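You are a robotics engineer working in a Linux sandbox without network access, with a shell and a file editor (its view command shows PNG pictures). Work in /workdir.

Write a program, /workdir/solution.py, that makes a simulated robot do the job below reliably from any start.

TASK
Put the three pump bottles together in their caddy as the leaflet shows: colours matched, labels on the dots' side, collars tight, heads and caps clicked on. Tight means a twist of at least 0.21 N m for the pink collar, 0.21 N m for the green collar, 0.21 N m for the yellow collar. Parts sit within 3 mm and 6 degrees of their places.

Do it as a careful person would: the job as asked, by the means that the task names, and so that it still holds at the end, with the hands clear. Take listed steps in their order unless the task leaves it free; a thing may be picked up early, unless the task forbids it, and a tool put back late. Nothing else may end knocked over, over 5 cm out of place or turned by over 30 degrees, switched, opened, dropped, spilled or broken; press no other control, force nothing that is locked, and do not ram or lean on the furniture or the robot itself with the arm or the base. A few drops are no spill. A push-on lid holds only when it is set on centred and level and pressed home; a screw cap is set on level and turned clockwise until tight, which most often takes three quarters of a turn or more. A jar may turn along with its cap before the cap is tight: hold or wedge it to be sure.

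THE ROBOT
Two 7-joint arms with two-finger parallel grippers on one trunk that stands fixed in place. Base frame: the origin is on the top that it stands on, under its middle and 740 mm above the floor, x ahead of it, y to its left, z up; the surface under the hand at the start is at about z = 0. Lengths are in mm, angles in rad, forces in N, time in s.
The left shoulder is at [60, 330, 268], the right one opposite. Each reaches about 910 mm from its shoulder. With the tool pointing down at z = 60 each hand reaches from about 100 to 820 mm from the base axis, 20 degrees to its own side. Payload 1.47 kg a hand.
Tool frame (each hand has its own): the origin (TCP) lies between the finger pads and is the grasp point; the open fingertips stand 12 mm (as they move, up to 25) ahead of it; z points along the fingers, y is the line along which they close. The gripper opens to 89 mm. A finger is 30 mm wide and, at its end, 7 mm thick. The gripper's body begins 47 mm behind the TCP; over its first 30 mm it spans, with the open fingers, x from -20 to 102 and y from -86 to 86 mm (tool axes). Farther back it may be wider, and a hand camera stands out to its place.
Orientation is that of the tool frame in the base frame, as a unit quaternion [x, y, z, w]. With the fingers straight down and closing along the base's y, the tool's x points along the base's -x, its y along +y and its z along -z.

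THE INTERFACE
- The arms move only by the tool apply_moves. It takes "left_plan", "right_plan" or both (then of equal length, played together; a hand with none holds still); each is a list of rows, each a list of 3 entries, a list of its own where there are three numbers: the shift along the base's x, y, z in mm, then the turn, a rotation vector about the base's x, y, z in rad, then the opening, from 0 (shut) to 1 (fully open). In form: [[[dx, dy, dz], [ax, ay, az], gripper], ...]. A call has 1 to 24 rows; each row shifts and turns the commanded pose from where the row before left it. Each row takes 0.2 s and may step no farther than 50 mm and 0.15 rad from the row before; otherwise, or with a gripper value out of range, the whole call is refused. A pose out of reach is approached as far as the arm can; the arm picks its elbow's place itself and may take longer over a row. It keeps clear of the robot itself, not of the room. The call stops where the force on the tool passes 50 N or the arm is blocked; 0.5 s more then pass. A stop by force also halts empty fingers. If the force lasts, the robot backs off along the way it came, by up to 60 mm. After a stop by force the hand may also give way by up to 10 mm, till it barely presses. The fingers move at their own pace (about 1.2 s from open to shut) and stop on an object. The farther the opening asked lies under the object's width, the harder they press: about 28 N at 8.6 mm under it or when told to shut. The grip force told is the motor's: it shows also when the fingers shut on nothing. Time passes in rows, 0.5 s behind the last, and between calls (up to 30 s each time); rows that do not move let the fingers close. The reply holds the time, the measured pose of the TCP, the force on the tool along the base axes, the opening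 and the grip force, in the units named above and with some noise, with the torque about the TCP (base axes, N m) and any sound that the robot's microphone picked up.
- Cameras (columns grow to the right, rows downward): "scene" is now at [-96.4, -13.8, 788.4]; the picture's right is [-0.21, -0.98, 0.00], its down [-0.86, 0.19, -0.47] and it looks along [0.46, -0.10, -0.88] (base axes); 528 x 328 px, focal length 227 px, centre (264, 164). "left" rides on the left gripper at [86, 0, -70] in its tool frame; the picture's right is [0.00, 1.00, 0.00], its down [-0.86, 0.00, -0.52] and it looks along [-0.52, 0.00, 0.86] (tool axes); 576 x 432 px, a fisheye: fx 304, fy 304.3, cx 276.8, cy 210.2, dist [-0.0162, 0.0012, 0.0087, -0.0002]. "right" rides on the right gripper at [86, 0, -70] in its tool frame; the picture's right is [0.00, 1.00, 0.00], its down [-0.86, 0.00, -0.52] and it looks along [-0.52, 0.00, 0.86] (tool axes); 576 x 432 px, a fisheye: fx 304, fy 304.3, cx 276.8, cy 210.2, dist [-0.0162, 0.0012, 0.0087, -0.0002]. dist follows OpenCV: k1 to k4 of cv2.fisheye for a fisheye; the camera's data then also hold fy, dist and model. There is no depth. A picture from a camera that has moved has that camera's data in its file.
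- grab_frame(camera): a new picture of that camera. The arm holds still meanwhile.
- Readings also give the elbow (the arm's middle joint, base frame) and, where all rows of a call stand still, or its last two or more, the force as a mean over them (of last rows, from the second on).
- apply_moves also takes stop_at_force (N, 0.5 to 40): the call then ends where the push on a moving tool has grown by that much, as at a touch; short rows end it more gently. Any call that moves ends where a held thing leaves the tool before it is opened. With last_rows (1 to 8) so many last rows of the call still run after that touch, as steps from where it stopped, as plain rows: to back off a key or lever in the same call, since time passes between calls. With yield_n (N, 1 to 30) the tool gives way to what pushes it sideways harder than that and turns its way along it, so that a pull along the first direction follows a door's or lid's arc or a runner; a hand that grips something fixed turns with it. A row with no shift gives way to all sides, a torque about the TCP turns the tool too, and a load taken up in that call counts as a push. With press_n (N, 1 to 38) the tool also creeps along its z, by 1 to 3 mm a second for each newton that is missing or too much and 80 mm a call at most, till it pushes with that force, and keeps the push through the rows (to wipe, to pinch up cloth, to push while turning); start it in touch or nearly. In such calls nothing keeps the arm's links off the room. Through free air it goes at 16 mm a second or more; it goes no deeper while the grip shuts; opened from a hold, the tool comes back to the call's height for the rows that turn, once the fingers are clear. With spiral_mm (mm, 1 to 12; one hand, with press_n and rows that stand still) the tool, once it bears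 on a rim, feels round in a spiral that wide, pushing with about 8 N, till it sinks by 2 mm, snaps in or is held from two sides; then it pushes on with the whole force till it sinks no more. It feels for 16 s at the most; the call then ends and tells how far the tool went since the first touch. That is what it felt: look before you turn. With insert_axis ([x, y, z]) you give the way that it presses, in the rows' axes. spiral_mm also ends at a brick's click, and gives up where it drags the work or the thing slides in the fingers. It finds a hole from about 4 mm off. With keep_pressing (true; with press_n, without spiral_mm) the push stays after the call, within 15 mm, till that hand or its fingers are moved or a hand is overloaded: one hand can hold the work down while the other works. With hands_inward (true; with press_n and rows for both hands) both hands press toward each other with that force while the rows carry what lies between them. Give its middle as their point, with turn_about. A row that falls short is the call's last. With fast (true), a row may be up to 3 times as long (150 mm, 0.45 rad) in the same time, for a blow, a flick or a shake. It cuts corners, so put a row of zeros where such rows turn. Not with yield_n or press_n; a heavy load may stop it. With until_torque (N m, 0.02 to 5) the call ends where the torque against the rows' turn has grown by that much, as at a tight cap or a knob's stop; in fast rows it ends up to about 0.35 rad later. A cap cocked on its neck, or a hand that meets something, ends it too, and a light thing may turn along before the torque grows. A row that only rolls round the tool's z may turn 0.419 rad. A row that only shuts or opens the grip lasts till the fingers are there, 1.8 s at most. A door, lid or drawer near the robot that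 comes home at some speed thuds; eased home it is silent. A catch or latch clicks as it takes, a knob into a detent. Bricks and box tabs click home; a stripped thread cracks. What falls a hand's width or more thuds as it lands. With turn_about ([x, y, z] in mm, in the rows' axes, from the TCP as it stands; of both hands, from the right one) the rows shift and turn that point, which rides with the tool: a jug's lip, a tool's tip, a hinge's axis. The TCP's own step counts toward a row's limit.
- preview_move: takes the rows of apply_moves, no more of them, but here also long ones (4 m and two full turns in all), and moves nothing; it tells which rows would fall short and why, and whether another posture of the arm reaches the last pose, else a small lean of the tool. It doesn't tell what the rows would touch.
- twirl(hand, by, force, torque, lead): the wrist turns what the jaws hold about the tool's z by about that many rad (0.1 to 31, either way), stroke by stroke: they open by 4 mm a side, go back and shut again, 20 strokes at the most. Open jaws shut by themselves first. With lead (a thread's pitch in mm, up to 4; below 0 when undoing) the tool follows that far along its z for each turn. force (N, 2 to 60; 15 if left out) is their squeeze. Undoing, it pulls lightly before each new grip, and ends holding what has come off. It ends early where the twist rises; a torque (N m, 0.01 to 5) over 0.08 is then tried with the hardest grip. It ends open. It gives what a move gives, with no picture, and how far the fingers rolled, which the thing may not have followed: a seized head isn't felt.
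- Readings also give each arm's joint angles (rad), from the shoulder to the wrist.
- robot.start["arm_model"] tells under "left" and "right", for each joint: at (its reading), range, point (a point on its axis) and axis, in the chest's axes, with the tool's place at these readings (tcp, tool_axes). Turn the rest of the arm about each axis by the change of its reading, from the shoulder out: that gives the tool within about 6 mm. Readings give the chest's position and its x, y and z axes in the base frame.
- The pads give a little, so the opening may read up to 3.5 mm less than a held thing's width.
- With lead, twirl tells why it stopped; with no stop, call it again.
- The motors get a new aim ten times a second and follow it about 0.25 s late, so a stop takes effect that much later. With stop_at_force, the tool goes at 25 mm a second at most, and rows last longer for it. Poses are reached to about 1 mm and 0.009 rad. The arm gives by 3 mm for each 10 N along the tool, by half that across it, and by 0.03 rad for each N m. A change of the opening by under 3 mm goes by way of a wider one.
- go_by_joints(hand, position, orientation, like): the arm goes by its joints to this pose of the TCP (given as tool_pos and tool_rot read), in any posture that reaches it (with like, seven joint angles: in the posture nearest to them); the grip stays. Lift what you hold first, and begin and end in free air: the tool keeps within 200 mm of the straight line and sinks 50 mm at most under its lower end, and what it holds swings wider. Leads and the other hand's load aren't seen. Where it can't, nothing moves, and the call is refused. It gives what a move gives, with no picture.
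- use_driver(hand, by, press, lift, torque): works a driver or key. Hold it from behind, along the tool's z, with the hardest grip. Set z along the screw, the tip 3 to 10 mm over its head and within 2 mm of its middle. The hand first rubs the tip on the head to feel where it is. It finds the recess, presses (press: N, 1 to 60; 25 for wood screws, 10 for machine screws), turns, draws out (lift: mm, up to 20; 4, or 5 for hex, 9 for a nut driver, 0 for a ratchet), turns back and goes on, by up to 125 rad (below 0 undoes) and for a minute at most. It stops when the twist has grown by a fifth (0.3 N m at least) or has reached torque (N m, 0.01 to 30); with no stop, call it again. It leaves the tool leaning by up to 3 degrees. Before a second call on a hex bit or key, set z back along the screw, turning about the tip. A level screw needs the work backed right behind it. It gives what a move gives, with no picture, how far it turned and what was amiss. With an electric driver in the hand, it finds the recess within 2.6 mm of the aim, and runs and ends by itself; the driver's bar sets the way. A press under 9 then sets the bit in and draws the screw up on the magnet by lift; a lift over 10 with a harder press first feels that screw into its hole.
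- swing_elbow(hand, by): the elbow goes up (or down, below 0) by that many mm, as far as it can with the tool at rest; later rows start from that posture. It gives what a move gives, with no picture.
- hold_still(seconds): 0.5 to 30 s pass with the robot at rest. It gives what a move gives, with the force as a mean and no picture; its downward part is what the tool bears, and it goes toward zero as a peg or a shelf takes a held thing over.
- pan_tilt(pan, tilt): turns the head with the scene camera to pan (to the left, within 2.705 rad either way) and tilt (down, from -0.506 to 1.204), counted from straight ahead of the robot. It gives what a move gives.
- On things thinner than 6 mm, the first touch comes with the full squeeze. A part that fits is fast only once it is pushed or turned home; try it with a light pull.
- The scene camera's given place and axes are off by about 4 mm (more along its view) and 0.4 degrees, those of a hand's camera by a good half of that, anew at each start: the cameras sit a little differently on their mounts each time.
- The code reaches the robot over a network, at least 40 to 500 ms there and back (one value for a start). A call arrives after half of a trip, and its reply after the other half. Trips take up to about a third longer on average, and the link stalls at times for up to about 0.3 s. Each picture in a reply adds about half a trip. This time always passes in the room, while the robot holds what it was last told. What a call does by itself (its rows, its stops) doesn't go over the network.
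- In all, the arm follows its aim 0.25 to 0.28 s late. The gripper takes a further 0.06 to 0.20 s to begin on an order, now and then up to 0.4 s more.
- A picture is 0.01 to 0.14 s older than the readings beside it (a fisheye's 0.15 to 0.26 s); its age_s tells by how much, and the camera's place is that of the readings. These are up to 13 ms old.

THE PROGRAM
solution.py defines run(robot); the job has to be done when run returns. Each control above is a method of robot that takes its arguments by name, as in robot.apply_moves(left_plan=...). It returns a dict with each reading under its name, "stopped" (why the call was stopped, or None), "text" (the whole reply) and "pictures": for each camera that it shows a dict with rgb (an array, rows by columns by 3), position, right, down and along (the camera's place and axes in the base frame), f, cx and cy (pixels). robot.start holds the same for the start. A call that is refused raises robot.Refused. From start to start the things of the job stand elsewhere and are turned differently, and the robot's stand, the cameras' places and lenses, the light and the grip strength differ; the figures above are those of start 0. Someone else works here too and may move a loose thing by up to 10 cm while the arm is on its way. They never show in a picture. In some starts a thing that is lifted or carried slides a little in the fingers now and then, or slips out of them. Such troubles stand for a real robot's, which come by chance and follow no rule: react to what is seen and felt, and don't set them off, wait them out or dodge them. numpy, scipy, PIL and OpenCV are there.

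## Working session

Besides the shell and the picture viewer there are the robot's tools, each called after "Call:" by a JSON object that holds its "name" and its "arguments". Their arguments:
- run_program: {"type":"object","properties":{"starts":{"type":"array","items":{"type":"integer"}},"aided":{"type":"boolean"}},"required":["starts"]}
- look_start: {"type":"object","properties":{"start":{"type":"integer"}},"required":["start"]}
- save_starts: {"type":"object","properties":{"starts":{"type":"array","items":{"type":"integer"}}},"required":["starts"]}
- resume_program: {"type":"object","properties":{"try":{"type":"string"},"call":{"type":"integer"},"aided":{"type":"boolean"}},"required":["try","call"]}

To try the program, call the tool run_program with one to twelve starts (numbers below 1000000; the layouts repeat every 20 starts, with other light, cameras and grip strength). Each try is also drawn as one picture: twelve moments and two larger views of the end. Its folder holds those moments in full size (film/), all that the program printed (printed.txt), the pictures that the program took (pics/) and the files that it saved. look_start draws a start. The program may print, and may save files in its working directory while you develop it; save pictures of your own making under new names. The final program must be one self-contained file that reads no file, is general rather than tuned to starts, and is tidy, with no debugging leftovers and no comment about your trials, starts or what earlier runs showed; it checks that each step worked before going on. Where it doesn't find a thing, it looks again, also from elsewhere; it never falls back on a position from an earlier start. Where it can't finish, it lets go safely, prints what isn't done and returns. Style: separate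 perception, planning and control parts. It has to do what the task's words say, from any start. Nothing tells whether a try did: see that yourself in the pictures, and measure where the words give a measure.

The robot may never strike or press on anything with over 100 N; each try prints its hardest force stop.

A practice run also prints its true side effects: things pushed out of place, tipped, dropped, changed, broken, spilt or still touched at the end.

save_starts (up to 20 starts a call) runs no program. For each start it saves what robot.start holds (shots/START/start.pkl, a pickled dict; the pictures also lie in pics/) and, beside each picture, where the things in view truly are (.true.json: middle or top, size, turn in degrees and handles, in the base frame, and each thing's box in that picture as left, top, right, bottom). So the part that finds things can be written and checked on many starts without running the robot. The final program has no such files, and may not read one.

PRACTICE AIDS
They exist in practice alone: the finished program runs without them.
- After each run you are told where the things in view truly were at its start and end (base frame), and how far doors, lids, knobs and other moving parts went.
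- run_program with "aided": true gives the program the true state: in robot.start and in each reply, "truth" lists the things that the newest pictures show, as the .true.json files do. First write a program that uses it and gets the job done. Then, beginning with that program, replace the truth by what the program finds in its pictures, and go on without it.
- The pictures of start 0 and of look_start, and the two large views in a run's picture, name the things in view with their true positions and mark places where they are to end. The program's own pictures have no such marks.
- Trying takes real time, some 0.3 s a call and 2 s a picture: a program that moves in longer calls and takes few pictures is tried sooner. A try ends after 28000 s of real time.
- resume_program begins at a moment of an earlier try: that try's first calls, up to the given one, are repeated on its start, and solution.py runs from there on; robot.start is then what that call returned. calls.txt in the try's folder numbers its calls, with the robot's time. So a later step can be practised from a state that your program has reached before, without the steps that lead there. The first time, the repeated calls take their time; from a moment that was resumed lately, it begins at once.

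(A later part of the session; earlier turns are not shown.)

```bash
cd /workdir; cat src/e_control.py
```

```text
# ======================================================================================
# Control
# ======================================================================================

class Setback(Exception):
    """A step did not work. It may work when it is tried again."""


class CaddyMoved(Setback):
    """The caddy is not where it was last seen."""


class Rig:
    """The robot's two arms with their cameras, and its latest readings."""

    MAX_ROWS = 24
    MAX_SWING = 1.1

    def __init__(self, robot, scene):
        self.robot, self.scene, self.reading = robot, scene, robot.start
        chest = make_pose(self.reading["chest position"], np.array(self.reading["chest axes"]).T)
        self.arms = {hand: Kinematics(robot.start["arm_model"][hand], chest) for hand in HANDS}
        self.openings = dict.fromkeys(HANDS, FULL_OPENING)
        self.biases = dict.fromkeys(HANDS, np.zeros(3))
        self.snapped = False

    def call(self, control, **arguments):
        """Runs one of the robot's controls; gives the reason why it stopped early, if it did."""
        try:
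            self.reading = getattr(self.robot, control)(**arguments)
        except self.robot.Refused as refusal:
            raise Setback(f"{control} was refused: {refusal}") from refusal
        self.snapped |= "snap" in str(self.reading.get("heard"))
        if any("out of reach" in name for name in self.reading):
            raise Setback("the arm fell short")
        return self.reading.get("stopped")

    def tool(self, hand):
        """The tool's pose, in line with the places that its camera's pictures give."""
        return make_pose(self.reading[f"{hand}_tool_pos"] + self.biases[hand],
                         Rotation.from_quat(self.reading[f"{hand}_tool_rot"]).as_matrix())

    def joints(self, hand):
        return np.array(self.reading[f"{hand}_joint angles"])

    def width(self, hand):
        return self.reading[f"{hand}_grip_width"]

    def steps(self, hand, steps, **options):
        """Plays (shift, turn) steps; gives the reason for a stop."""
        opening = self.openings[hand] / FULL_OPENING
        rows = [[shift.tolist(), rotation.tolist(), opening] for shift, rotation in steps]
        for start in range(0, len(rows), self.MAX_ROWS):
            stopped = self.call("apply_moves", **{f"{hand}_plan": rows[start:start + self.MAX_ROWS]}, **options)
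            if stopped:
                return stopped
        return None

    def rest(self, hand, rows=1, **options):
        return self.steps(hand, np.zeros((rows, 2, 3)), **options)

    def grip(self, hand, opening):
        self.openings[hand] = float(min(opening, FULL_OPENING))
        self.rest(hand)

    def move(self, hand, poses, **options):
        """Goes through the poses in free air."""
        if not poses:
            return
        poses = [self.tool(hand)] + sweep(self.tool(hand), poses[0]) + list(poses[1:])
        stopped = self.steps(hand, map(difference, poses[1:], poses), **options)
        if stopped or norm(self.tool(hand)[:3, 3] - poses[-1][:3, 3]) > 15:
            raise Setback(f"the {hand} hand did not arrive ({stopped})")

    def descend(self, hand, poses, body, floor):
        """Goes through the poses; slowly and by feel from where the body stays lower than the floor."""
        high = [index for index, pose in enumerate(poses, 1) if to_outer(pose, body.probes)[:, 2].min() >= floor - 1]
        self.move(hand, poses[:max(high, default=0)])
        clear = self.tool(hand)
        try:
            self.move(hand, poses[max(high, default=0):], stop_at_force=10.0)
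        except Setback:
            self.move(hand, [clear])
            raise

    def settle(self, hand, goal, tolerance=0.4):
        """Corrects the last millimetres, as far as the joints' friction lets it."""
        for attempt in range(6):
            shift, rotation = difference(goal, self.tool(hand))
            if norm(shift * [1, 1, 0.5]) < tolerance * (1 + attempt / 8) and norm(rotation) < 0.012:
                return
            self.move(hand, [shifted(goal, shift * (-0.25 if attempt else 0))] * 2)

    def feel(self, hand, goal, force, stride=5.0):
        """Goes straight towards the goal; tells whether that much force stopped the hand."""
        shift, rotation = difference(goal, self.tool(hand))
        count = math.ceil(max(norm(shift) / stride, norm(rotation) / TURN_STRIDE, 1e-6))
        return bool(self.steps(hand, [(shift / count, rotation / count)] * count, stop_at_force=force))

    def jump(self, hand, pose):
        """Goes by the joints to a pose high over the table, in the arm's natural posture; far ones in stages."""
        arm = self.arms[hand]
        end = arm.natural(pose)
        if end is None:
            raise Setback("the arm has no posture for it")
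        swing = heading(pose[:3, 3] - arm.base) - heading(self.tool(hand)[:3, 3] - arm.base)
        postures = np.linspace(self.joints(hand), end, int(abs(swing) / self.MAX_SWING) + 2)[1:]
        for joints, stage in zip(postures, [arm.forward(joints)[0] for joints in postures[:-1]] + [pose]):
            stopped = self.call("go_by_joints", hand=hand, position=stage[:3, 3].tolist(), like=joints.tolist(),
                                orientation=Rotation.from_matrix(stage[:3, :3]).as_quat().tolist())
            if stopped:
                raise Setback(f"the {hand} hand did not arrive ({stopped})")

    def photo(self, hand):
        """Adds a picture from the hand's camera to the scene."""
        self.rest(hand)
        picture = self.robot.grab_frame(camera=hand)["pictures"][hand]
        solids = []
        for each in HANDS:
            blocks = finger_blocks(self.width(each)) + (HAND_BODY + HAND_CAMERA) * (each != hand)
            solids += [Solid.of(blocks).at(self.tool(each)), Solid.of(self.arms[each].blocks(self.joints(each)))]
        view = self.scene.add_view(hand, picture, Solid.union(solids))
        self.biases[hand] = (view.told_pose @ inverse(CAMERA_MOUNT))[:3, 3] - self.reading[f"{hand}_tool_pos"]
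        return view


class Load:
    """A part in a hand: the grasp as it is believed to be now, and how and from where the part was taken."""

    def __init__(self, hand, part, grasp, origin):
        self.hand, self.part, self.grasp, self.origin = hand, part, grasp, origin
        self.first_hold = grasp.hold

    def tool_for(self, pose):
        return pose @ inverse(self.grasp.hold)

    @property
    def body(self):
        return Body(self.grasp.width, self.part, self.grasp.hold)

    @property
    def slide(self):
        return norm(self.part.at(self.grasp.hold).middle - self.part.at(self.first_hold).middle)


# How a part goes into its seat: the heights above it at which it is centred before it meets an opening,
# the height under which it has gone in, the force that ends the descent, and its play in the opening.
Mating = namedtuple("Mating", "gates inside force play")
MATINGS = {"bottle": Mating((33,), 3.0, 6.0, 1.2), "pump": Mating((100, 31), 3.0, 4.0, 2.0),
           "collar": Mating((46, 18), 12.4, 5.0, 1.0), "head": Mating((10.5,), 9.5, 4.0, 0.7),
           "cap": Mating((61, 29), 3.7, 6.0, 1.0)}
PRESS_FORCES = {"head": 12.0, "cap": 15.0}
COLLAR_TORQUE, COLLAR_PITCH = 0.3, 3.0


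class Hands:
    """Looking, picking, carrying and fitting, by one hand at a time while the other is parked."""

    def __init__(self, rig, scene, planner):
        self.rig, self.scene, self.planner = rig, scene, planner
        self.load = None

    # -- With the hand empty

    def rise(self, hand):
        """Brings the hand up to where the arm can swing freely."""
        rig, space, tool = self.rig, self.planner.workspace(hand), self.rig.tool(hand)
        entry = space.entry(tool)
        if norm(entry[:3, 3] - tool[:3, 3]) < 35 and tool_tilt(tool) < 0.2:
            return
        route = space.route(rig.joints(hand), tool, entry, Body(rig.width(hand)))
        if route is not None:
            rig.move(hand, route.poses)
            return
        back = backed_off(tool, 30 * (tool[2, 3] < 150))
        up = shifted(back, Z * max(230 - back[2, 3], 0))
        rig.move(hand, sweep(tool, back) + sweep(back, up) + sweep(up, entry), stop_at_force=15.0)

    def park(self, hand):
        park = self.planner.parks[hand]
        if not self.planner.alike(self.rig.tool(hand), park):
            self.rise(hand)
            self.rig.jump(hand, park)

    def travel(self, hand, goal, opening=FULL_OPENING):
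        """Brings the hand to the goal in the posture that the planner counts on."""
        self.park(other_hand(hand))
        rig, space, body = self.rig, self.planner.workspace(hand), Body(opening)
        planned = space.route_from_entry(goal, body)
        route = space.route(rig.joints(hand), rig.tool(hand), goal, Body(max(opening, rig.width(hand))))
        if planned and (route is None or len(route.poses) > 30 or abs(route.joints - planned.joints).max() > 0.3):
            self.rise(hand)
            rig.jump(hand, space.entry(goal))
            route = planned
        if route is None:
            raise Setback("there is no clear way")
        rig.openings[hand] = opening
        rig.descend(hand, route.poses, body, space.floor)

    def look(self, place, distances, heading_cost=None, lowest=0.0, hands=None):
        """Takes pictures of a place from those horizontal distances, and gives them."""
        views = []
        for hand in hands or self.planner.hands_for(place):
            cost = heading_cost or towards(heading(self.rig.tool(hand)[:3, 1]) - math.pi / 2, 0.3)
            for poses in itertools.islice(self.planner.looks(hand, place, distances, cost, lowest), 3):
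                with contextlib.suppress(Setback):
                    for pose in poses:
                        self.travel(hand, pose)
                        views.append(self.rig.photo(hand))
                    return views
        return views

    def take(self, hand, part, grasp):
        """Goes from over the part down round it, and shuts the fingers."""
        rig = self.rig
        tool = part.pose @ inverse(grasp.hold)
        hover = backed_off(tool, standoff(part, grasp))
        rig.settle(hand, hover, 1.5)
        if rig.feel(hand, backed_off(tool, 2.5), 7.0):
            rig.move(hand, [hover])
            raise Setback("the fingers met something on the way to it")
        rig.settle(hand, tool, 0.9)
        rig.grip(hand, 0)
        width = rig.width(hand)
        nozzle_between = part.kind == "head" and grasp.attitude is not None
        if not -3.5 < width - grasp.width < (7.5 if nozzle_between else 2):
            rig.grip(hand, grasp.opening)
            rig.move(hand, [hover])
            raise Setback(f"the fingers shut to {width} mm")
        tool = rig.tool(hand)
        grasp = grasp._replace(hold=clamped(inverse(tool) @ part.pose, part), width=width)
        self.load = Load(hand, part, grasp, tool @ grasp.hold)

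    def pick(self, hand, part, grasp):
        """Takes hold of the part after a last look at it, and lifts it."""
        scene, planned = self.scene, part.pose
        self.travel(hand, backed_off(planned @ inverse(grasp.hold), standoff(part, grasp)), grasp.opening)
        if scene.still_there(part, self.rig.photo(hand).number) is False:
            scene.lose(part, part.middle)
            raise Setback("it is no longer where it was")
        grasp = self.planner.adjusted(grasp, planned, scene.refine(part).pose, part.kind)
        if grasp is None:
            raise Setback("it lies otherwise than it seemed")
        self.take(hand, part, grasp)
        lifted = shifted(self.rig.tool(hand), Z * lift_height(part))
        scene.lose(part, part.middle)
        self.carry([lifted])
        if part.kind == "head" and grasp.attitude is None:
            self.look_past_load(spin=0.15)

    # -- With a load

    @contextlib.contextmanager
    def holding(self):
        """Makes sure, after a move, that the part is still between the fingers."""
        load, rig = self.load, self.rig
        try:
            yield load.hand
        finally:
            if rig.width(load.hand) < load.grasp.width - 3:
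                rig.rest(load.hand, 3)
            if rig.width(load.hand) < 3:
                self.scene.lose(load.part, load.part.at(rig.tool(load.hand) @ load.grasp.hold).middle)
                self.load = None
                rig.grip(load.hand, load.grasp.width + 10)
                raise Setback("it slipped out of the fingers")

    def carry(self, poses, floor=0.0):
        with self.holding() as hand:
            self.rig.descend(hand, poses, self.load.body, floor)

    def feel(self, goal, force, stride=5.0):
        with self.holding() as hand:
            return self.rig.feel(hand, goal, force, stride)

    def look_past_load(self, spin=0.01):
        """Takes a picture, reads from it how the part sits in the hand, and gives it."""
        load = self.load
        with self.holding() as hand:
            view = self.rig.photo(hand)
        tool = self.rig.tool(hand)
        load.grasp = load.grasp._replace(hold=self.scene.fit_hold(load.part, tool, load.grasp.hold, view, spin))
        view.robot_solid = Solid.union([view.robot_solid, load.part.at(tool @ load.grasp.hold).solid])
        return view

    def deliver(self):
        """Carries the part to over its seat or a free spot; gives the pose that it is to get there."""
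        load, space = self.load, self.planner.workspace(self.load.hand)
        delivery = self.planner.delivery(space, self.rig.joints(load.hand), self.rig.tool(load.hand),
                                         load.part, load.grasp)
        if delivery is None:
            raise Setback("there is no clear way to carry it")
        self.carry(delivery.route.poses, space.floor)
        return delivery.goal

    def let_go(self):
        """Opens the fingers and draws the hand back."""
        load, rig = self.load, self.rig
        tool = rig.tool(load.hand)
        rig.grip(load.hand, max(load.grasp.width + 10, load.grasp.opening))
        self.load = None
        self.scene.moved(load.part, tool @ load.grasp.hold)
        rig.move(load.hand, [backed_off(tool, standoff(load.part, load.grasp))])

    def set_down(self, goal):
        """Lowers the part from over the goal till it rests, and lets go."""
        load = self.load
        self.look_past_load()
        tool = load.tool_for(goal)
        self.carry([shifted(tool, Z * self.height_over(tool))])
        if not self.feel(shifted(tool, Z * 4), 4.0):
            self.feel(shifted(tool, Z * -6), 3.0, 1.5)
        self.let_go()

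    def put_back(self):
        """Returns the part to where it was taken from, or else to a free spot."""
        load, rig, space = self.load, self.rig, self.planner.workspace(self.load.hand)
        over = shifted(load.tool_for(load.origin), Z * lift_height(load.part.at(load.origin)))
        route = space.route(rig.joints(load.hand), rig.tool(load.hand), over, load.body)
        if route is None:
            load.grasp = load.grasp._replace(attitude=rig.tool(load.hand)[:3, :3])
            self.set_down(self.deliver())
        else:
            self.carry(route.poses, space.floor)
            self.set_down(load.origin)

    def put_down_here(self):
        """Lowers the part by feel onto whatever is under it, and lets go."""
        tool = self.rig.tool(self.load.hand)
        self.feel(shifted(tool, -Z * to_outer(tool, self.load.body.probes)[:, 2].min()), 4.0)
        self.let_go()

    # -- Putting together

    def aim(self, goal):
        """Measures the seat and the part in the hand together; gives the tool's pose at the seat."""
        load, rig = self.load, self.rig
        over = rig.tool(load.hand)
        views = []
        beyond = self.planner.overhead_pose(load, rig.joints(load.hand), over)
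        if beyond is not None:
            self.carry(beyond + beyond[-1:])
            views.append(self.look_past_load())
            self.carry(beyond[-2::-1] + [over])
        views.append(self.look_past_load())
        if load.part.kind in ("collar", "head") and load.slide > 4.5:
            raise Setback("it has slid too far in the fingers")
        if not self.scene.follow_set(views):
            raise CaddyMoved("the caddy is no longer where it was")
        if not self.scene.follow_base(load.part, views):
            raise Setback("its bottle is not in its place")
        seat = self.scene.seat(load.part)
        if load.part.kind not in ("bottle", "head"):
            seat[:3, :3] = goal[:3, :3]
        return load.tool_for(seat)

    def height_over(self, tool):
        return self.rig.tool(self.load.hand)[2, 3] - tool[2, 3]

    def insertions(self, tool):
        """Lowers the part towards its seat, then again a little to each side.

        Yields the tool's pose at the seat each time that the part has got past the rims.
        """
        load = self.load
        mating = MATINGS[load.part.kind]
        height = self.height_over(tool)
        ahead = heading(tool[:3, 1]) - math.pi / 2
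        self.carry([shifted(tool, Z * height)])
        for offset in [np.zeros(3)] + [1.3 * mating.play * level(ahead + way * TAU / 4) for way in (0, 2, 1, 3)]:
            aim = shifted(tool, offset)
            for gate in (gate for gate in mating.gates if gate < height):
                if self.feel(shifted(aim, Z * gate), mating.force):
                    break
                with self.holding() as hand:
                    self.rig.settle(hand, shifted(aim, Z * gate), mating.play / 2)
            else:
                self.feel(shifted(aim, Z * (mating.inside - 5)), mating.force, 1.0 if mating.gates[-1] < 20 else 2.5)
            if self.rig.snapped or self.height_over(tool) < mating.inside:
                yield aim
            height = self.height_over(tool)
            height = min([gate for gate in mating.gates if gate > height], default=height + 3) + 0.1
            self.carry([shifted(aim, Z * height)])

    def press_home(self, tool):
        """Pushes a head or a cap down; tells whether it clicked."""
        for force in PRESS_FORCES[self.load.part.kind] * np.array([1, 1, 1.3, 1.7]):
            if not self.rig.snapped:
                self.feel(shifted(tool, Z * -force / 3), float(force), 1.0)
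        if self.rig.snapped and self.height_over(tool) > 2:
            self.feel(tool, 5.0, 1.0)
        return self.rig.snapped

    def screw_on(self, tool):
        """Turns the collar down its thread till the twist is well over what counts as tight.

        A collar that jams at once or never gets tight is undone again. Tells whether it is tight.
        """
        rig, hand = self.rig, self.load.hand
        rig.rest(hand, 4, press_n=6.0)
        rolled = 0.0
        for _ in range(4):
            stopped = rig.call("twirl", hand=hand, by=2 * TAU, force=15.0, torque=COLLAR_TORQUE, lead=COLLAR_PITCH)
            rolled += rig.reading["fingers rolled"]
            if "torque asked for" in str(stopped):
                if rolled > 1.5 * TAU:
                    return True
                break
            rig.feel(hand, make_pose(tool[:3, 3] + Z * 2.5, rig.tool(hand)[:3, :3]), 5.0)
        rig.call("twirl", hand=hand, by=-min(rolled + TAU, 4 * TAU), force=40.0, lead=-COLLAR_PITCH)
        rig.grip(hand, 0)
        return False

    def fasten(self, tool):
        kind = self.load.part.kind
        return self.screw_on(tool) if kind == "collar" else kind not in PRESS_FORCES or self.press_home(tool)

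    def is_stuck(self, tool):
        """Lifts the part a little. If the bottle comes along, sets both down again and tells so."""
        part = self.load.part
        if part.kind in ("bottle", "pump"):
            return False
        lift = max(self.height_over(tool), 20)
        self.carry([shifted(tool, Z * lift)])
        if not self.scene.is_raised(self.scene.parts["bottle", part.colour], [self.look_past_load()], lift):
            return False
        self.feel(shifted(tool, Z * -3), 8.0, 2.5)
        return True

    def fit(self):
        """Puts the part in the hand into its seat and lets go; tells whether it was felt to get fast."""
        goal = self.deliver()
        height = self.rig.tool(self.load.hand)[2, 3]
        self.rig.snapped = False
        for _ in range(2):
            tool = self.aim(goal)
            fast = any(self.fasten(aim) for aim in self.insertions(tool))
            if fast or self.is_stuck(tool):
                self.let_go()
                return fast
            self.carry([shifted(tool, Z * (height - tool[2, 3]))])
        raise Setback("it does not go on")

    def turn_head(self, hand, head, grasp, angle):
        """Turns a head on its pump about the vertical."""
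        self.travel(hand, backed_off(head.pose @ inverse(grasp.hold), standoff(head, grasp)), grasp.opening)
        self.take(hand, head, grasp)
        count = math.ceil(abs(angle) / 0.05)
        try:
            self.rig.steps(hand, [(np.zeros(3), Z * angle / count)] * count, until_torque=0.15)
        finally:
            self.let_go()
```

```bash
cd /workdir; cat src/f_job.py
```

```text
# ======================================================================================
# The job
# ======================================================================================

class Job:
    """Works through the leaflet's steps, checking each part before going on."""

    TRIES = 8
    HEIGHT_TOLERANCE, LEAN_TOLERANCE, NOZZLE_TOLERANCE = 3.5, 0.09, 0.06

    def __init__(self, robot):
        self.scene = Scene()
        self.rig = Rig(robot, self.scene)
        self.planner = Planner(self.scene, self.rig.arms)
        self.hands = Hands(self.rig, self.scene, self.planner)
        self.troubles = {}  # the last setback with each part
        self.doubts = {}  # what may be amiss with parts that are on

    # -- Finding things

    def photograph_table(self):
        for hand in HANDS:
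            for pose in self.planner.survey_poses(hand):
                with contextlib.suppress(Setback):
                    self.hands.park(other_hand(hand))
                    self.hands.rise(hand)
                    if self.rig.openings[hand] < FULL_OPENING:
                        self.rig.grip(hand, FULL_OPENING)
                    self.rig.jump(hand, pose)
                    self.rig.photo(hand)

    def survey(self):
        """Finds the furniture and the parts, and learns how the cameras sit."""
        scene = self.scene
        for _ in range(3):
            scene.views.clear()
            self.photograph_table()
            missing = scene.find_furniture()
            if not missing:
                break
        if missing not in (None, scene.leaflet):
            raise Setback(f"the {missing.name} is not to be seen")
        scene.find_parts()
        for hand in reversed(HANDS):
            for side in (-Y, Y):
                facing = towards(heading(scene.caddy.pose[:3, :3] @ side))
                self.hands.look(to_outer(scene.caddy.pose, Z * 42), (140, 20), facing, hands=[hand])
        scene.calibrate()
        if scene.orient_caddy() < 0.15:
            self.look_for_dots()

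    def look_for_dots(self):
        caddy = self.scene.caddy.pose
        for side, x in itertools.product((-1, 1), POCKETS.values()):
            self.hands.look(to_outer(caddy, [x, side * 42, 20]), (120,), towards(heading(caddy[:3, 1] * -side)))
        if self.scene.orient_caddy() < 0.1:
            raise Setback("the caddy's dots are not to be seen")

    def find_caddy_again(self):
        first = self.scene.view_count
        self.photograph_table()
        self.scene.find_set(first)

    def new_side(self, part):
        """A cost of headings that favours facing a bottle's label, or else a side not yet seen closely."""
        if part.kind == "bottle" and part.pose is not None and abs(part.pose[2, 1]) < 0.6:
            return towards(heading(part.pose[:3, 1]))
        place = part.last_place if part.pose is None else part.middle
        seen = [heading(place - view.eye) for view in self.scene.views
                if view.number >= part.since and 50 < norm((place - view.eye)[:2]) < 170 and view.project(place)[1]]
        return lambda looking: -2 * min((abs(wrap(looking - angle)) for angle in seen), default=0)

    def locate(self, part):
        """Looks at a loose part from near by till its pose is sure; searches the table if it is not there."""
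        scene, searched = self.scene, False
        for attempt in range(7):
            first = scene.view_count
            if part.pose is not None:
                place = part.middle
                self.hands.look(place, (140, 60) if attempt else (105, 25), self.new_side(part) if attempt else None)
            elif part.last_place is not None and attempt < 2:
                place = part.last_place * [1, 1, 0]
                self.hands.look(place, (170, 40), self.new_side(part), lowest=290)
            elif not searched:
                part.since, searched = first, True
                self.photograph_table()
                scene.find(part)
                continue
            else:
                break
            fit = scene.update(part, first)
            scene.update_neighbours(part, place, first)
            if part.pose is None or norm((part.middle - place)[:2]) > 25:
                continue
            sides_known = fit.lead > 0.4 or part.kind not in ("bottle", "head")
            if attempt >= 4 or sides_known and fit.quality > GOOD_FIT - 0.12 * (part.kind == "pump"):
                return
        if part.pose is None:
            raise Setback("it is not to be seen")

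    # -- Checking

    def inspect(self, part, hand):
        """Looks at a part just put in place; gives the pictures and its Offset, or None if they do not show it.

        Labels are looked at from the dots' side. Nozzles show best from behind, against the table.
        """
        scene = self.scene
        seat, views, offset = scene.seat(part), [self.rig.photo(hand)], None
        looks = {"bottle": [(Y, 150)], "head": [(-Y, 85)]}.get(part.kind, [None])
        for look in looks + [(Y, 110), (-Y, 130)]:
            if look is not None:
                facing = towards(heading(seat[:3, :3] @ look[0]))
                views = self.hands.look(part.at(seat).middle, look[1:], facing, hands=[hand, other_hand(hand)]) or views
            if scene.follow_set(views):
                scene.follow_base(part, views)
            offset = scene.seat_offset(part, views)
            if offset and abs(offset.height) < self.HEIGHT_TOLERANCE and offset.lean < self.LEAN_TOLERANCE:
                return views, offset
        return views, None

    def check(self, part, hand, grasp):
        """Takes the part as seated if it looks so, or if it has clicked or got tight there."""
        scene = self.scene
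        views, offset = self.inspect(part, hand)
        seat = scene.seat(part)
        if part.kind in ("bottle", "pump") and offset is None:
            raise Setback("it does not sit in its place")
        if part.kind == "bottle" and scene.label_score(part, seat, views) < -0.3:
            raise Setback("its label faces the wrong way")
        part.seated = True
        try:
            for _ in range(2):
                if part.kind == "head" and offset and abs(offset.turn) > self.NOZZLE_TOLERANCE:
                    part.pose = seat @ make_pose(rotation=turn(Z * offset.turn))
                    self.hands.turn_head(hand, part, grasp, -offset.turn)
                    offset = self.inspect(part, hand)[1]
        finally:
            part.pose = scene.seat(part)
        if offset is None:
            self.doubts[part] = "it is fast, but does not look right"

    # -- Assembling

    def move(self, part, plan):
        """Takes the part into its seat or onto a free spot, as planned."""
        hand, grasp = plan
        attempt = hand, part.pose @ inverse(grasp.hold)
        try:
            self.hands.pick(hand, part, grasp)
            load = self.hands.load
            if grasp.attitude is not None:
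                self.hands.set_down(self.hands.deliver())
                return
            if not self.hands.fit():
                self.doubts[part] = "it sticks to its bottle, but did not click or get tight"
        except Setback:
            self.planner.failures.append(attempt)
            raise
        self.check(part, hand, load.grasp._replace(hold=load.first_hold))

    def make_room(self, part):
        """Puts aside a neighbour that keeps the fingers from the part."""
        neighbours = [other for other in self.scene.loose_parts() if other is not part and other.kind != "pump"
                      and other.solid.distance(part.cloud).min() < 70]
        for other in sorted(neighbours, key=lambda other: other.solid.distance(part.cloud).min()):
            self.locate(other)
            plan = self.planner.grasp(other, aside=True)
            if plan is not None:
                self.move(other, plan)
                return
        raise Setback("there is no way to take it")

    @contextlib.contextmanager
    def working_on(self, part):
        """Notes a setback with the part and gets ready for the next try."""
        try:
            yield
        except (Setback, ValueError) as setback:
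            self.troubles[part] = setback
            self.free_hand()
            if isinstance(setback, CaddyMoved):
                self.find_caddy_again()

    def clear_round_caddy(self):
        """Puts aside parts that the bottles would keep the fingers from."""
        caddy = self.scene.caddy
        for part in self.scene.loose_parts() * 2:
            if part.pose is None or part.kind not in STEPS[2:] or caddy.solid.distance(part.cloud).min() > 90:
                continue
            with self.working_on(part):
                if self.planner.gets_hemmed_in(part):
                    self.locate(part)
                    plan = self.planner.grasp(part, aside=True)
                    if plan is not None:
                        self.move(part, plan)

    def install(self, part):
        """Brings one part into its seat, standing it up or moving it to a better place first if need be."""
        self.troubles.setdefault(part, "it could not be brought into a pose from which it goes on")
        for _ in range(self.TRIES):
            if part.seated:
                return
            with self.working_on(part):
                self.locate(part)
                if self.scene.rests_in_seat(part):
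                    part.pose, part.seated = self.scene.seat(part), True
                    return
                plan = self.planner.grasp(part)
                if plan is None:
                    self.make_room(part)
                else:
                    self.move(part, plan)

    def free_hand(self):
        """Puts down what is still held."""
        for put_down in (self.hands.put_back, self.hands.put_back, self.hands.put_down_here, self.hands.let_go):
            if self.hands.load:
                with contextlib.suppress(Setback):
                    put_down()

    def assemble(self):
        parts = self.scene.parts
        for step, kind in enumerate(STEPS):
            for colour in COLOURS * 2:
                if step == 0 or parts[STEPS[step - 1], colour].seated:
                    self.install(parts[kind, colour])

    def finish(self):
        """Takes the hands clear and tells what is not done."""
        self.free_hand()
        for hand in HANDS:
            with contextlib.suppress(Setback):
                self.hands.rise(hand)
        missing = [part for part in self.scene.parts.values() if not part.seated]
        for part in missing:
            print(f"Not done: the {part.name}: {self.troubles.get(part, 'an earlier step is not done')}.")
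        for part, doubt in self.doubts.items():
            print(f"Perhaps not done: the {part.name}: {doubt}.")
        if not missing and not self.doubts:
            print("All three bottles are put together.")


def run(robot):
    job = Job(robot)
    try:
        job.survey()
        job.clear_round_caddy()
        job.assemble()
    except (Setback, ValueError) as setback:
        print(f"Stopped: {setback}.")
    finally:
        job.finish()
```

```bash
cd /workdir; cat src/d_planning.py
```

```text
# ======================================================================================
# Planning
# ======================================================================================

HIGH = 345.0  # at this height a hand passes over everything on the table
REACH = 720.0
STRIDE, TURN_STRIDE = 36.0, 0.13
FAR = 25.0  # gaps beyond this are not told apart
TRAVEL_GAP, TIGHT_GAP = 14.0, 2.0
BOARD_ROOM = Shape([box((-121.5, 121.5), (-126.5, 126.5), (0, BOARD_HEIGHT), 10.0)], spacing=5.0)

# Where a part is held: a height on its axis, how far the fingertips reach past that point,
# the width there, and the stretch of the axis along which the pads may bear.
Grip = namedtuple("Grip", "height depth width stretch")
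GRIPS = {"bottle": Grip(62, 10, 46.0, (5, 80)), "pump": Grip(10, 6, 13.0, (3, 17)),
         "collar": Grip(9, 6, 31.0, (0, 18)), "head": Grip(7.5, 4, 17.0, (0, 15)),
         "cap": Grip(46, 9, 38.7, (8, 64))}
# How far above its seat a part is carried: clear of what it goes onto, even if it slides in the fingers.
HOVER_HEIGHTS = {"bottle": 57.0, "pump": 120.0, "collar": 62.0, "head": 27.5, "cap": 82.0}
# Leans from which a squat part, let go on its rim, settles upright.
SETTLING_LEANS = {"collar": (0.25, 0.5), "head": (0.2, 0.4)}
# Leans from which such a part, turned from upside down, tips over onto its side.
TIPPING_LEANS = {"collar": (1.84,), "head": (1.8, 2.04)}

# hold is the part's pose in the tool frame; attitude is the tool's rotation for setting the part
# down on the table, or None if it goes straight into the set.
Grasp = namedtuple("Grasp", "hold width opening attitude")
Route = namedtuple("Route", "poses joints")
Delivery = namedtuple("Delivery", "route goal")


def pointing_down(position, looking):
    """The tool's pose with the fingers down and its camera looking along that heading."""
    return make_pose(position, turn(Z * looking) @ np.diag([-1.0, 1, -1]))


def backed_off(tool, distance):
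    return shifted(tool, -tool[:3, 2] * distance)


def tool_tilt(rotation):
    return math.acos(np.clip(-rotation[2, 2], -1, 1))


def standoff(part, grasp):
    """How far the open hand must be drawn back from the grasp to be clear of the part."""
    return max(40.0, 40 - to_outer(grasp.hold, part.shape.vertices)[:, 2].min())


def lift_height(part):
    hanging = part.kind == "pump" and tilt_of(part.pose) < 0.5
    return HOVER_HEIGHTS["pump"] if hanging else 50.0 if part.middle[2] > 55 else 35.0


def clamped(hold, part):
    """The part's pose in the tool frame once the shutting pads have centred and squared it."""
    middle = to_outer(hold, Z * GRIPS[part.kind].height)
    closing = hold[1, :3]
    if abs(closing[2]) > 0.7 or part.kind == "bottle":
        square_on = np.round(closing / abs(closing).max() * 0.51)
    else:
        square_on = unit(closing * [1, 1, 0])
    return shifted(turned(hold, np.cross(hold[:3, :3] @ square_on, Y), middle), Y * -middle[1])


def stance(pose):
    """0 for a part that stands, 1 for one that lies or is about to, 2 for one that is upside down."""
    return int(np.digitize(tilt_of(pose), [0.9, 2.3]))


def end_stance(grasp):
    return 0 if grasp.attitude is None else stance(grasp.attitude @ grasp.hold[:3, :3])


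def fingertips(width):
    return lattice([-15, 15], [-width / 2 - 9, width / 2 + 9], [tip_reach(width)]).reshape(-1, 3)


def fall_height(part, grasp):
    """How far over a surface the part is when the fingertips have come down to 1 mm over it."""
    up = grasp.attitude[2]
    return max((to_outer(grasp.hold, part.shape.vertices) @ up).min() - (fingertips(grasp.width) @ up).min() + 1, 0)


def sweep(start, goal, spin=None, base=None):
    """Poses from start to goal, turning by spin about the vertical, along an arc if a base is given."""
    if spin is None:
        spin = wrap(heading(goal[:3, 1]) - heading(start[:3, 1]))
    rest = turn_vector((turn(Z * spin) @ start[:3, :3]).T @ goal[:3, :3])
    first, last = start[:3, 3], goal[:3, 3]
    length = norm(last - first)
    if base is not None:
        radii, bearings = np.transpose([(norm((end - base)[:2]), heading(end - base)) for end in (first, last)])
        length = math.hypot(np.ptp(radii), radii.max() * np.ptp(bearings), last[2] - first[2])
    count = math.ceil(max(length / STRIDE, (abs(spin) + norm(rest)) / TURN_STRIDE, 1e-6))
    poses = []
    for share in np.arange(1, count + 1) / count:
        position = first + share * (last - first)
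        if base is not None:
            radius, bearing = (np.interp(share, [0, 1], ends) for ends in (radii, bearings))
            position = base + radius * level(bearing) + position[2] * Z
        poses.append(make_pose(position, turn(Z * spin * share) @ start[:3, :3] @ turn(rest * share)))
    return poses


def best_first(candidates, surcharge):
    """Yields (cost, item) candidates by rising cost plus surcharge, which is worked out only as needed.

    The surcharge function gives an extra cost with the item to yield, or None to reject it.
    """
    waiting = []
    for index, (cost, item) in enumerate(sorted(candidates, key=lambda candidate: candidate[0])):
        while waiting and waiting[0][0] <= cost:
            yield heapq.heappop(waiting)[2]
        verdict = surcharge(item)
        if verdict is not None:
            heapq.heappush(waiting, (cost + verdict[0], index, verdict[1]))
    while waiting:
        yield heapq.heappop(waiting)[2]


def towards(wanted, weight=2.0):
    """A cost of the headings from which a camera may look."""
    return lambda looking: weight * abs(wrap(looking - wanted))


def crowding_cost(gap):
    return 12 / gap ** 1.5 - 12 / FAR ** 1.5


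class Body:
    """A hand with its opening and its load, in the tool frame."""

    def __init__(self, opening, part=None, hold=None):
        self.solid, self.probes = self.bare(round(min(opening, FULL_OPENING)))
        if part is not None:
            self.solid = Solid.union([self.solid, part.shape.solid.at(hold)])
            self.probes = np.vstack([self.probes, to_outer(hold, part.shape.vertices)])
        self.low, self.high = self.probes.min(0) - FAR, self.probes.max(0) + FAR

    @staticmethod
    @functools.lru_cache(maxsize=None)
    def bare(opening):
        blocks = finger_blocks(opening) + HAND_BODY + HAND_CAMERA
        return Solid.of(blocks), np.vstack([np.vstack([block.surface(27), block.corners]) for block in blocks])

    def distance(self, tool, points):
        local = to_inner(tool, points)
        return self.solid.distance(local[((local > self.low) & (local < self.high)).all(1)]).min(initial=FAR)


class Workspace:
    """What one arm has to keep clear of, and the routes that do so."""

    def __init__(self, scene, arm, other_arm, without=()):
        self.arm = arm
        self.floor = 85.0 if all(scene.parts["bottle", colour].seated for colour in COLOURS) else 125.0
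        cloud = np.vstack([thing.cloud for thing in scene.things(without)])
        self.cloud = cloud[np.argsort(cloud[:, 2])]
        self.boards = Solid.union(BOARD_ROOM.solid.at(board.pose) for board in scene.boards)
        rim = BOARD_ROOM.cloud[BOARD_ROOM.solid.distance(BOARD_ROOM.cloud * [1, 1, 0] + Z * 4) > -0.5]
        self.board_rims = np.vstack([rim[:0]] + [to_outer(board.pose, rim) for board in scene.boards])
        self.robot = Solid.union([other_arm, Solid.of(arm.foot_room())])
        self.back_wall, self.side_wall = scene.walls()
        self.tall = Solid.union([other_arm] + [thing.solid for thing in scene.things()
                                               if thing.kind in ("leaflet", "post")])

    def wall_gap(self, points):
        return min(self.back_wall - points[:, 0].max(), points[:, 1].min() - self.side_wall)

    def gap(self, tool, body):
        """The hand's distance from everything. Table and boards are known best, so they count triple."""
        probes = to_outer(tool, body.probes)
        low, high = probes.min(0) - FAR, probes.max(0) + FAR
        cloud = self.cloud[np.searchsorted(self.cloud[:, 2], low[2]):]
        cloud = cloud[(cloud[:, 0] > low[0]) & (cloud[:, 0] < high[0])
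                      & (cloud[:, 1] > low[1]) & (cloud[:, 1] < high[1])]
        near = self.robot.only(norm(self.robot.frames[:, :3, 3] - (low + high) / 2)
                               < norm(self.robot.halves) + norm(high - low) / 2)
        gap = min(body.distance(tool, cloud), 3 * probes[:, 2].min(), self.wall_gap(probes),
                  near.distance(probes).min())
        if probes[:, 2].min() < BOARD_HEIGHT + FAR / 3:
            gap = min(gap, 3 * self.boards.distance(probes).min(), 3 * body.distance(tool, self.board_rims))
        return gap

    def arm_is_clear(self, joints, tool, body):
        if joints is None or self.arm.slack(joints) < 0.06 or abs(joints[5]) < 0.12:
            return False
        if not 0.55 < joints[3] < np.interp(tool[2, 3], [20, 120], [3.07, 3.19]):
            return False
        spine = self.arm.spine(joints)
        points = np.vstack([np.linspace(start, end, 7) for start, end in zip(spine[1:], spine[2:])])
        room = self.arm.LINK_RADIUS + 8
        if min(self.tall.distance(points).min(), self.wall_gap(points)) < room or body.distance(tool, points[:7]) < 0:
            return False
        low = points[points[:, 2] < 160 + room]
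        return all(point[2] > room + BOARD_HEIGHT and norm(self.cloud - point).min() > room for point in low)

    def trace(self, joints, poses, body, gap):
        """The joints after the poses, or None if the arm cannot pass them with that gap."""
        for pose in poses:
            joints = self.arm.follow(joints, pose)
            if not self.arm_is_clear(joints, pose, body) or self.gap(pose, body) < gap:
                return None
        return joints

    def route(self, joints, start, goal, body):
        """A straight move if that is clear, else the lowest clear way up, across and down.

        The way across stays higher than any loose part, wherever that may have been put meanwhile.
        """
        spin = wrap(heading(goal[:3, 1]) - heading(start[:3, 1]))
        swing = heading(goal[:3, 3] - self.arm.base) - heading(start[:3, 3] - self.arm.base)
        spin += TAU * round((joints[6] + swing - spin) / TAU)
        end_gap = min(self.gap(start, body), self.gap(goal, body))
        if norm(goal[:3, 3] - start[:3, 3]) < 130 or start[2, 3] > goal[2, 3] + 60:
            poses = sweep(start, goal, spin)
            end = self.trace(joints, poses, body, np.clip(end_gap - 1, 0.5, TRAVEL_GAP))
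            if end is not None:
                return Route(poses, end)
        safe = self.floor - min((body.probes @ end[2, :3]).min() for end in (start, goal))
        lowest = max(start[2, 3], goal[2, 3], safe)
        last_resort = max(min(start[2, 3], goal[2, 3]) + 30, safe)
        heights = np.append(np.arange(lowest, 430, 28.0), np.arange(lowest - 40, last_resort, -40.0))
        for height, base in itertools.product(heights, (None, self.arm.base)):
            over_start, over_goal = (shifted(end, Z * (height - end[2, 3])) for end in (start, goal))
            legs = [sweep(start, over_start), sweep(over_start, over_goal, spin, base), sweep(over_goal, goal)]
            if any(self.gap(pose, body) < TRAVEL_GAP for pose in legs[1][::-3] + [over_start]):
                continue
            end = joints
            for leg, gap in zip(legs, (min(end_gap - 1, TIGHT_GAP), TRAVEL_GAP, min(end_gap - 1, 8))):
                end = end if end is None else self.trace(end, leg, body, gap)
            if end is not None:
                return Route([pose for leg in legs for pose in leg + leg[-1:]], end)
        return None

    def entry(self, goal):
        """The pose high over the table from which the hand comes down to the goal.

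        Between two such poses the arm can swing by its joints without meeting anything.
        """
        base = self.arm.base
        outward, side = backed_off(goal, 120)[:3, 3] - base, math.copysign(1, base[1])
        bearing = side * np.clip(side * heading(outward), -1.15, 1.5)
        position = base + level(bearing) * np.clip(norm(outward[:2]), 230, min(540, self.back_wall - base[0] - 125))
        position[1] = max(position[1], self.side_wall + 140)
        roll = wrap(heading(goal[:3, 1]) - math.pi / 2 - heading(outward))
        return pointing_down(position + Z * HIGH, heading(position - base) + math.copysign(max(abs(roll), 0.4), roll))

    def reaches(self, goal, body):
        """Whether the arm can take up the pose, coming from its entry."""
        if norm((goal[:3, 3] - self.arm.base)[:2]) > REACH:
            return False
        entry = self.entry(goal)
        joints = self.arm.natural(entry)
        return (joints is not None and self.arm_is_clear(self.arm.follow(joints, goal, 12), goal, body)
                and self.gap(entry, body) >= TRAVEL_GAP)

    def route_from_entry(self, goal, body):
        entry = self.entry(goal)
        return self.route(self.arm.natural(entry), entry, goal, body) if self.reaches(goal, body) else None


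def grasp_frames(part):
    """Tool rotations in the part's frame that close across it or along it, with their pitch from its top."""
    rotation = part.pose[:3, :3]
    first = 0.0 if part.kind == "bottle" or tilt_of(part.pose) < 0.1 else heading(rotation[2]) + math.pi / 2
    closings = [level(first + angle) for angle in circle(4 if part.kind == "bottle" else 24)]
    for closing in closings + [Z, -Z] * (part.kind in SETTLING_LEANS):
        if abs(rotation[2] @ closing) > 0.45:
            continue
        approach = -Z if closing[2] == 0 else unit(-rotation[2] * [1, 1, 0])
        for pitch in np.radians(np.arange(-180, 180, 7.5)):
            z_axis = turn(closing * pitch) @ approach
            frame = np.column_stack([np.cross(closing, z_axis), closing, z_axis])
            if tool_tilt(rotation @ frame) < 1.1:
                yield frame, pitch if closing[2] == 0 else None


def release_attitudes(part, frame, pitch):
    """The ways to end a grasp, as (cost, tool rotation); the rotation is None for the way into the set."""
    tilt = tilt_of(part.pose)
    ends = [(24.0, part.pose[:3, :3] @ frame)] if stance(part.pose) else []
    if pitch is None:
        return ends
    if part.kind == "pump":
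        return ends + [(3 * abs(pitch), None)] * int(abs(pitch) < 1.6)
    slant = 0.55 if part.kind == "bottle" and tilt < 0.3 else 0.01
    steady = tilt < 0.04 or part.kind not in SETTLING_LEANS
    if abs(pitch) < slant and steady:
        ends.append((6 * abs(pitch), None))
    leans = [(8.0, 0.0)]
    if stance(part.pose):
        leans += [(8 + 3 * lean, lean) for lean in SETTLING_LEANS.get(part.kind, ())]
    if stance(part.pose) == 2:
        leans += [(10 + 2 * lean, lean) for lean in (math.pi / 2, *TIPPING_LEANS.get(part.kind, ()))]
    for cost, lean in leans:
        attitude = frame @ turn(Y * -math.copysign(lean, pitch))
        if tool_tilt(attitude) < 1.1:
            ends.append((cost + 2 * tool_tilt(attitude) ** 2, attitude))
    return ends


def grasp_candidates(part):
    """All (cost, Grasp) by which the pads bear well on the part without touching what it rests on."""
    grip, shape = GRIPS[part.kind], part.shape
    floor = to_outer(part.pose, shape.vertices)[:, 2].min()
    axis = np.outer(np.arange(*grip.stretch) + 0.5, Z)
    for frame, pitch in grasp_frames(part):
        width = grip.width if pitch is not None else 2 * shape.blocks[0].half[2]
        tip = tip_reach(width)
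        corners = fingertips(width)
        cost = 2 * tool_tilt(part.pose[:3, :3] @ frame) ** 2
        if part.kind in ("bottle", "head"):
            cost += (0.6 if part.kind == "bottle" else 0) * abs(frame[0, 1])
            cost += (1.0 if part.kind == "head" else 0) * frame[1, 1] ** 2
        ends = release_attitudes(part, frame, pitch)
        if part.kind == "head" and abs(frame[1, 1]) > 0.4:
            ends = [end for end in ends if end[1] is not None]
        square_on = pitch is not None and abs(pitch) < 0.01
        for end_cost, attitude in ends:
            options = []
            for aside, less in itertools.product((0,) if square_on else (0, -8, 8), (0, 1.5, 3, 4.5, 6, 8, 11)):
                tool = make_pose(grip.height * Z - frame @ [aside, 0, tip - grip.depth + less], frame)
                hold = inverse(tool)
                on_pad = to_outer(hold, axis)
                contact = ((abs(on_pad[:, 0]) < 14) & (on_pad[:, 2] < tip) & (on_pad[:, 2] > tip - 37)).sum()
                if pitch is None:
                    contact = 2 * (grip.depth - less) + 8
                if contact < 6 or to_outer(part.pose @ tool, corners)[:, 2].min() < floor + 1:
                    continue
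                grasp = Grasp(hold, width, None, attitude)
                fall = 0 if attitude is None else fall_height(part, grasp)
                if fall <= (8 if end_stance(grasp) == 1 else 0):
                    options.append((cost + end_cost + 20 / contact + 0.1 * less + 0.03 * abs(aside) + fall / 4, grasp))
            yield from sorted(options, key=lambda option: option[0])[:4]


class Planner:
    """Chooses looks, grasps and routes from what the scene believes."""

    def __init__(self, scene, arms):
        self.scene, self.arms = scene, arms
        self.parks = {hand: pointing_down(arm.base + [240, 0.7 * arm.base[1], HIGH], math.copysign(2.4, arm.base[1]))
                      for hand, arm in arms.items()}
        self.parked = {hand: Solid.union([Solid.of(arm.room(arm.natural(self.parks[hand]))),
                                          Body(FULL_OPENING).solid.at(self.parks[hand])])
                       for hand, arm in arms.items()}
        self.columns = Solid.of([rod(arm.base, arm.base + Z * 320, arm.LINK_RADIUS) for arm in arms.values()])
        self.failures = []  # the hand and the tool's pose of each grasp that came to nothing
        self.outlooks = {}  # the next grasp from places where the part in work might be laid down

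    def workspace(self, hand, without=()):
        return Workspace(self.scene, self.arms[hand], self.parked[other_hand(hand)], without)

    def hands_for(self, place):
        """The hands, the better placed one first."""
        return sorted(HANDS, key=lambda hand: norm((place - self.arms[hand].base)[:2]))

    def survey_poses(self, hand):
        """Poses from which one hand's camera sees its half of the table from all sides."""
        side = math.copysign(1, self.arms[hand].base[1])
        stops = [(250, 120, -0.1), (430, 100, 0.1), (330, 160, 1.2), (460, 330, 2.2), (400, 490, 1.9),
                 (210, 540, 3.3), (230, 130, 3.3), (420, 330, -1.57)]
        return [pointing_down((x, side * y, HIGH), side * looking) for x, y, looking in stops]

    def looks(self, hand, place, distances, heading_cost, lowest=0.0):
        """Yields lists of poses, best first, that show the place from those horizontal distances."""
        space, body = self.workspace(hand), Body(FULL_OPENING)
        things = [thing for thing in self.scene.things() if thing.solid.distance(place[None])[0] > 12]
        blockers = Solid.union([self.columns] + [thing.solid for thing in things])
        lowest = max(lowest, place[2] + 95, 150)
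        options = [(heading_cost(looking) + (height - lowest) / 70 + extra / 50, (looking, height, extra))
                   for looking in circle(16) for height in np.arange(lowest, HIGH + 1, 35)
                   for extra in (0, 50, 100, 150)]

        def check(option):
            looking, height, extra = option
            poses = [pointing_down(place * [1, 1, 0] + (CAMERA_MOUNT[0, 3] - distance - extra) * level(looking)
                                   + Z * height, looking) for distance in distances]
            for pose in poses:
                eye = (pose @ CAMERA_MOUNT)[:3, 3]
                if (not 180 < norm((pose[:3, 3] - space.arm.base)[:2]) < 690
                        or norm((eye - place)[:2]) > 1.2 * (eye - place)[2]
                        or blockers.first_hit(eye, place[None], 6)[0] < 0.97 or space.gap(pose, body) < 18):
                    return None
            route = space.route_from_entry(poses[0], body)
            if route and space.trace(route.joints, sweep(poses[0], poses[-1]), body, TRAVEL_GAP) is not None:
                return 0, poses
            return None

        return best_first(options, check)

    def free_spots(self, part, place, count=5):
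        """Flat, open places within reach of both hands, as (cost, point on the surface)."""
        grid = self.scene.table_grid(20, 0, 110).reshape(-1, 3)
        reach = np.min([norm(grid - arm.base) for arm in self.arms.values()], 0)
        grid = grid[(reach > 250) & (reach < 520) & (grid[:, 0] > 60) & (grid[:, 0] < self.scene.walls()[0] - 150)]
        tall = Solid.union(thing.solid for thing in self.scene.things([part]))
        boards = Solid.union(board.solid for board in self.scene.boards)
        edge = Solid(boards.frames, boards.halves + Z * 200, boards.radii).distance(grid)
        room = np.min([tall.distance(grid + Z * height) for height in (12, 60, 112)], 0)
        reach = np.max([norm(grid - arm.base) for arm in self.arms.values()], 0)
        costs = (norm((grid - place)[:, :2]) / 250 + np.maximum(110 - room, 0) / 15
                 + np.maximum(reach - 620, 0) / 60 + 2 * ((edge > 0) & (edge < 50)))
        spots = []
        for index in np.argsort(costs):
            point = grid[index] + Z * BOARD_HEIGHT * (edge[index] < 0)
            if (abs(edge[index]) > 32 and room[index] > 40 and len(spots) < count
                    and all(norm(point - other) > 70 for _, other in spots)):
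                spots.append((costs[index], point))
        return spots

    def goals(self, part, grasp, spots, tool):
        """The part's possible end poses with this grasp, as (cost, pose)."""
        if grasp.attitude is None:
            seat = self.scene.seat(part)
            poses = [(0, seat @ make_pose(rotation=turn(Z * spin)))
                     for spin in circle(1 if part.kind in ("bottle", "head") else 16)]
        else:
            poses, first = [], grasp.attitude @ grasp.hold[:3, :3]
            height = fall_height(part, grasp) - (part.shape.vertices @ first[2]).min()
            for (cost, spot), spin in itertools.product(spots, circle(12) - heading(first[:, 2])):
                rotation = turn(Z * spin) @ first
                homeward = unit(self.arms[self.hands_for(spot)[0]].base - spot)
                poses.append((cost - 1.5 * (stance(first) == 1) * rotation[:, 2] @ homeward,
                              make_pose(spot - rotation @ part.shape.middle * [1, 1, 0] + Z * height, rotation)))
        return [(cost + 0.25 * abs(wrap(heading(pose[:3, :3] @ grasp.hold[1, :3]) - heading(tool[:3, 1]))), pose)
                for cost, pose in poses]

    def delivery(self, space, joints, tool, part, grasp, spots=None):
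        """The best way to carry the held part to over its seat, or to over a free spot."""
        carrying, open_hand = Body(grasp.width, part, grasp.hold), Body(grasp.width + 10)
        if spots is None and grasp.attitude is not None:
            spots = self.free_spots(part, tool[:3, 3])

        def check(goal):
            end = goal @ inverse(grasp.hold)
            gap = min(space.gap(pose, open_hand) for pose in (end, backed_off(end, 45)))
            if gap < TIGHT_GAP or not space.reaches(end, open_hand):
                return None
            strokes = (-1.2, 1.2, 2.4) if part.kind == "collar" and grasp.attitude is None else ()
            cramped = sum(space.gap(turned(end, Z * roll, end[:3, 3]), open_hand) < TIGHT_GAP for roll in strokes)
            return crowding_cost(gap) + 2 * cramped, goal

        for goal in itertools.islice(best_first(self.goals(part, grasp, spots, tool), check), 10):
            end = goal @ inverse(grasp.hold)
            over = shifted(end, Z * (HOVER_HEIGHTS[part.kind] if grasp.attitude is None else 35))
            rest = sweep(over, end) + sweep(end, backed_off(end, standoff(part, grasp)))
            route = space.route(joints, tool, over, carrying)
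            if route and space.trace(route.joints, rest, open_hand, 1) is not None and self.leads_on(part.at(goal)):
                return Delivery(route, goal)
        return None

    def leads_on(self, part):
        """Whether a part that is to be laid down like this can be turned further upright from there."""
        if not stance(part.pose) or abs(math.sin(2 * tilt_of(part.pose))) > 0.3:
            return True
        key = (part.name, *np.round(part.middle[:2] / 20), *np.round(part.pose[:3, 2] * 4))
        if key not in self.outlooks:
            self.outlooks[key] = self.best_grasp(part, lambda grasp: end_stance(grasp) < stance(part.pose), 30)
        return self.outlooks[key] is not None

    def grasp(self, part, aside=False):
        """The best hand and grasp for the next move of the part, or for putting it aside; or None."""
        self.outlooks.clear()
        return self.best_grasp(part, lambda grasp: grasp.attitude is not None or not aside, 400)

    def gets_hemmed_in(self, part):
        """Whether the part could hardly be taken once the earlier steps are done."""
        inward = unit((self.scene.caddy.middle - part.middle) * [1, 1, 0])
        return Planner(self.scene.foresee(part), self.arms).grasp(part.at(shifted(part.pose, inward * 3))) is None

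    def best_grasp(self, part, suits, limit):
        ranges = {hand: norm((part.middle - arm.base)[:2]) for hand, arm in self.arms.items()}
        spaces = {hand: self.workspace(hand, [part]) for hand in HANDS if ranges[hand] < REACH}
        spots = self.free_spots(part, part.middle)
        cloud = part.shape.cloud[::2]
        bulk = cloud[part.shape.solid.only([0]).distance(cloud) < 0.1] if part.kind == "head" else cloud

        def check(option):
            hand, grasp = option
            space, tool = spaces[hand], part.pose @ inverse(grasp.hold)
            if Body(grasp.width).distance(inverse(grasp.hold), bulk) < -1.2:
                return None
            reach = abs(to_outer(grasp.hold, cloud)[:, 1]).max() if part.kind == "head" else grasp.width / 2
            verdicts = []
            for play in (7, 3.5):
                body = Body(2 * (reach + play))
                gap = space.gap(tool, body)
                if gap > TIGHT_GAP:
                    gap = min([gap] + [space.gap(backed_off(tool, back), body) for back in (25, 55)])
                if gap > TIGHT_GAP:
                    verdicts.append((crowding_cost(gap) + 3 / play, grasp._replace(opening=2 * (reach + play))))
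                if gap > 8:
                    break
            if not verdicts or not space.reaches(tool, body):
                return None
            cost, grasp = min(verdicts, key=lambda verdict: verdict[0])
            cost += sum(4 * self.alike(tool, failed) + (norm(failed[:3, 3] - tool[:3, 3]) < 40)
                        for failed_hand, failed in self.failures if failed_hand == hand)
            return cost, (hand, grasp)

        options = [(cost + ranges[hand] / 600, (hand, grasp)) for cost, grasp in grasp_candidates(part)
                   for hand in spaces if suits(grasp)]
        for hand, grasp in itertools.islice(best_first(options, check), limit):
            if self.can_transfer(spaces[hand], part, grasp, spots):
                return hand, grasp
        return None

    @staticmethod
    def adjusted(grasp, planned, measured, kind):
        """The grasp for a part that was measured anew, where only a turn about its own axis does not matter."""
        shift, rotation = difference(measured, planned)
        if kind != "bottle" and (kind != "head" or grasp.attitude is not None):
            spin = turn_vector(planned[:3, :3].T @ measured[:3, :3])[2]
            grasp = grasp._replace(hold=grasp.hold @ make_pose(rotation=turn(Z * spin)))
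            rotation = rotation - spin * planned[:3, 2]
        if norm(shift) > 6 or norm(rotation) > 0.3:
            return None
        return grasp

    def overhead_pose(self, load, joints, over):
        """Poses that bring the camera from beside the seat to above it, or None if there is no room."""
        space, body = self.workspace(load.hand), load.body
        place = (over @ load.grasp.hold)[:3, 3]
        shift = (place - (over @ CAMERA_MOUNT)[:3, 3]) * [1, 1, 0]
        if norm(shift) > 45:
            for rise in (0, 15, 30):
                raised = shifted(over, Z * rise)
                poses = sweep(over, raised) + sweep(raised, shifted(raised, shift - unit(shift) * 25))
                if space.trace(joints, poses, body, 9) is not None:
                    return poses
        return None

    @staticmethod
    def alike(first, second):
        shift, rotation = difference(first, second)
        return norm(shift) < 15 and norm(rotation) < 0.25

    def can_transfer(self, space, part, grasp, spots):
        tool = part.pose @ inverse(grasp.hold)
        hover, lifted = backed_off(tool, standoff(part, grasp)), shifted(tool, Z * lift_height(part))
        body = Body(grasp.opening)
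        route = space.route_from_entry(hover, body)
        if route is None:
            return False
        joints = space.trace(route.joints, sweep(hover, tool) + sweep(tool, lifted), body, 1)
        return joints is not None and self.delivery(space, joints, lifted, part, grasp, spots) is not None
```

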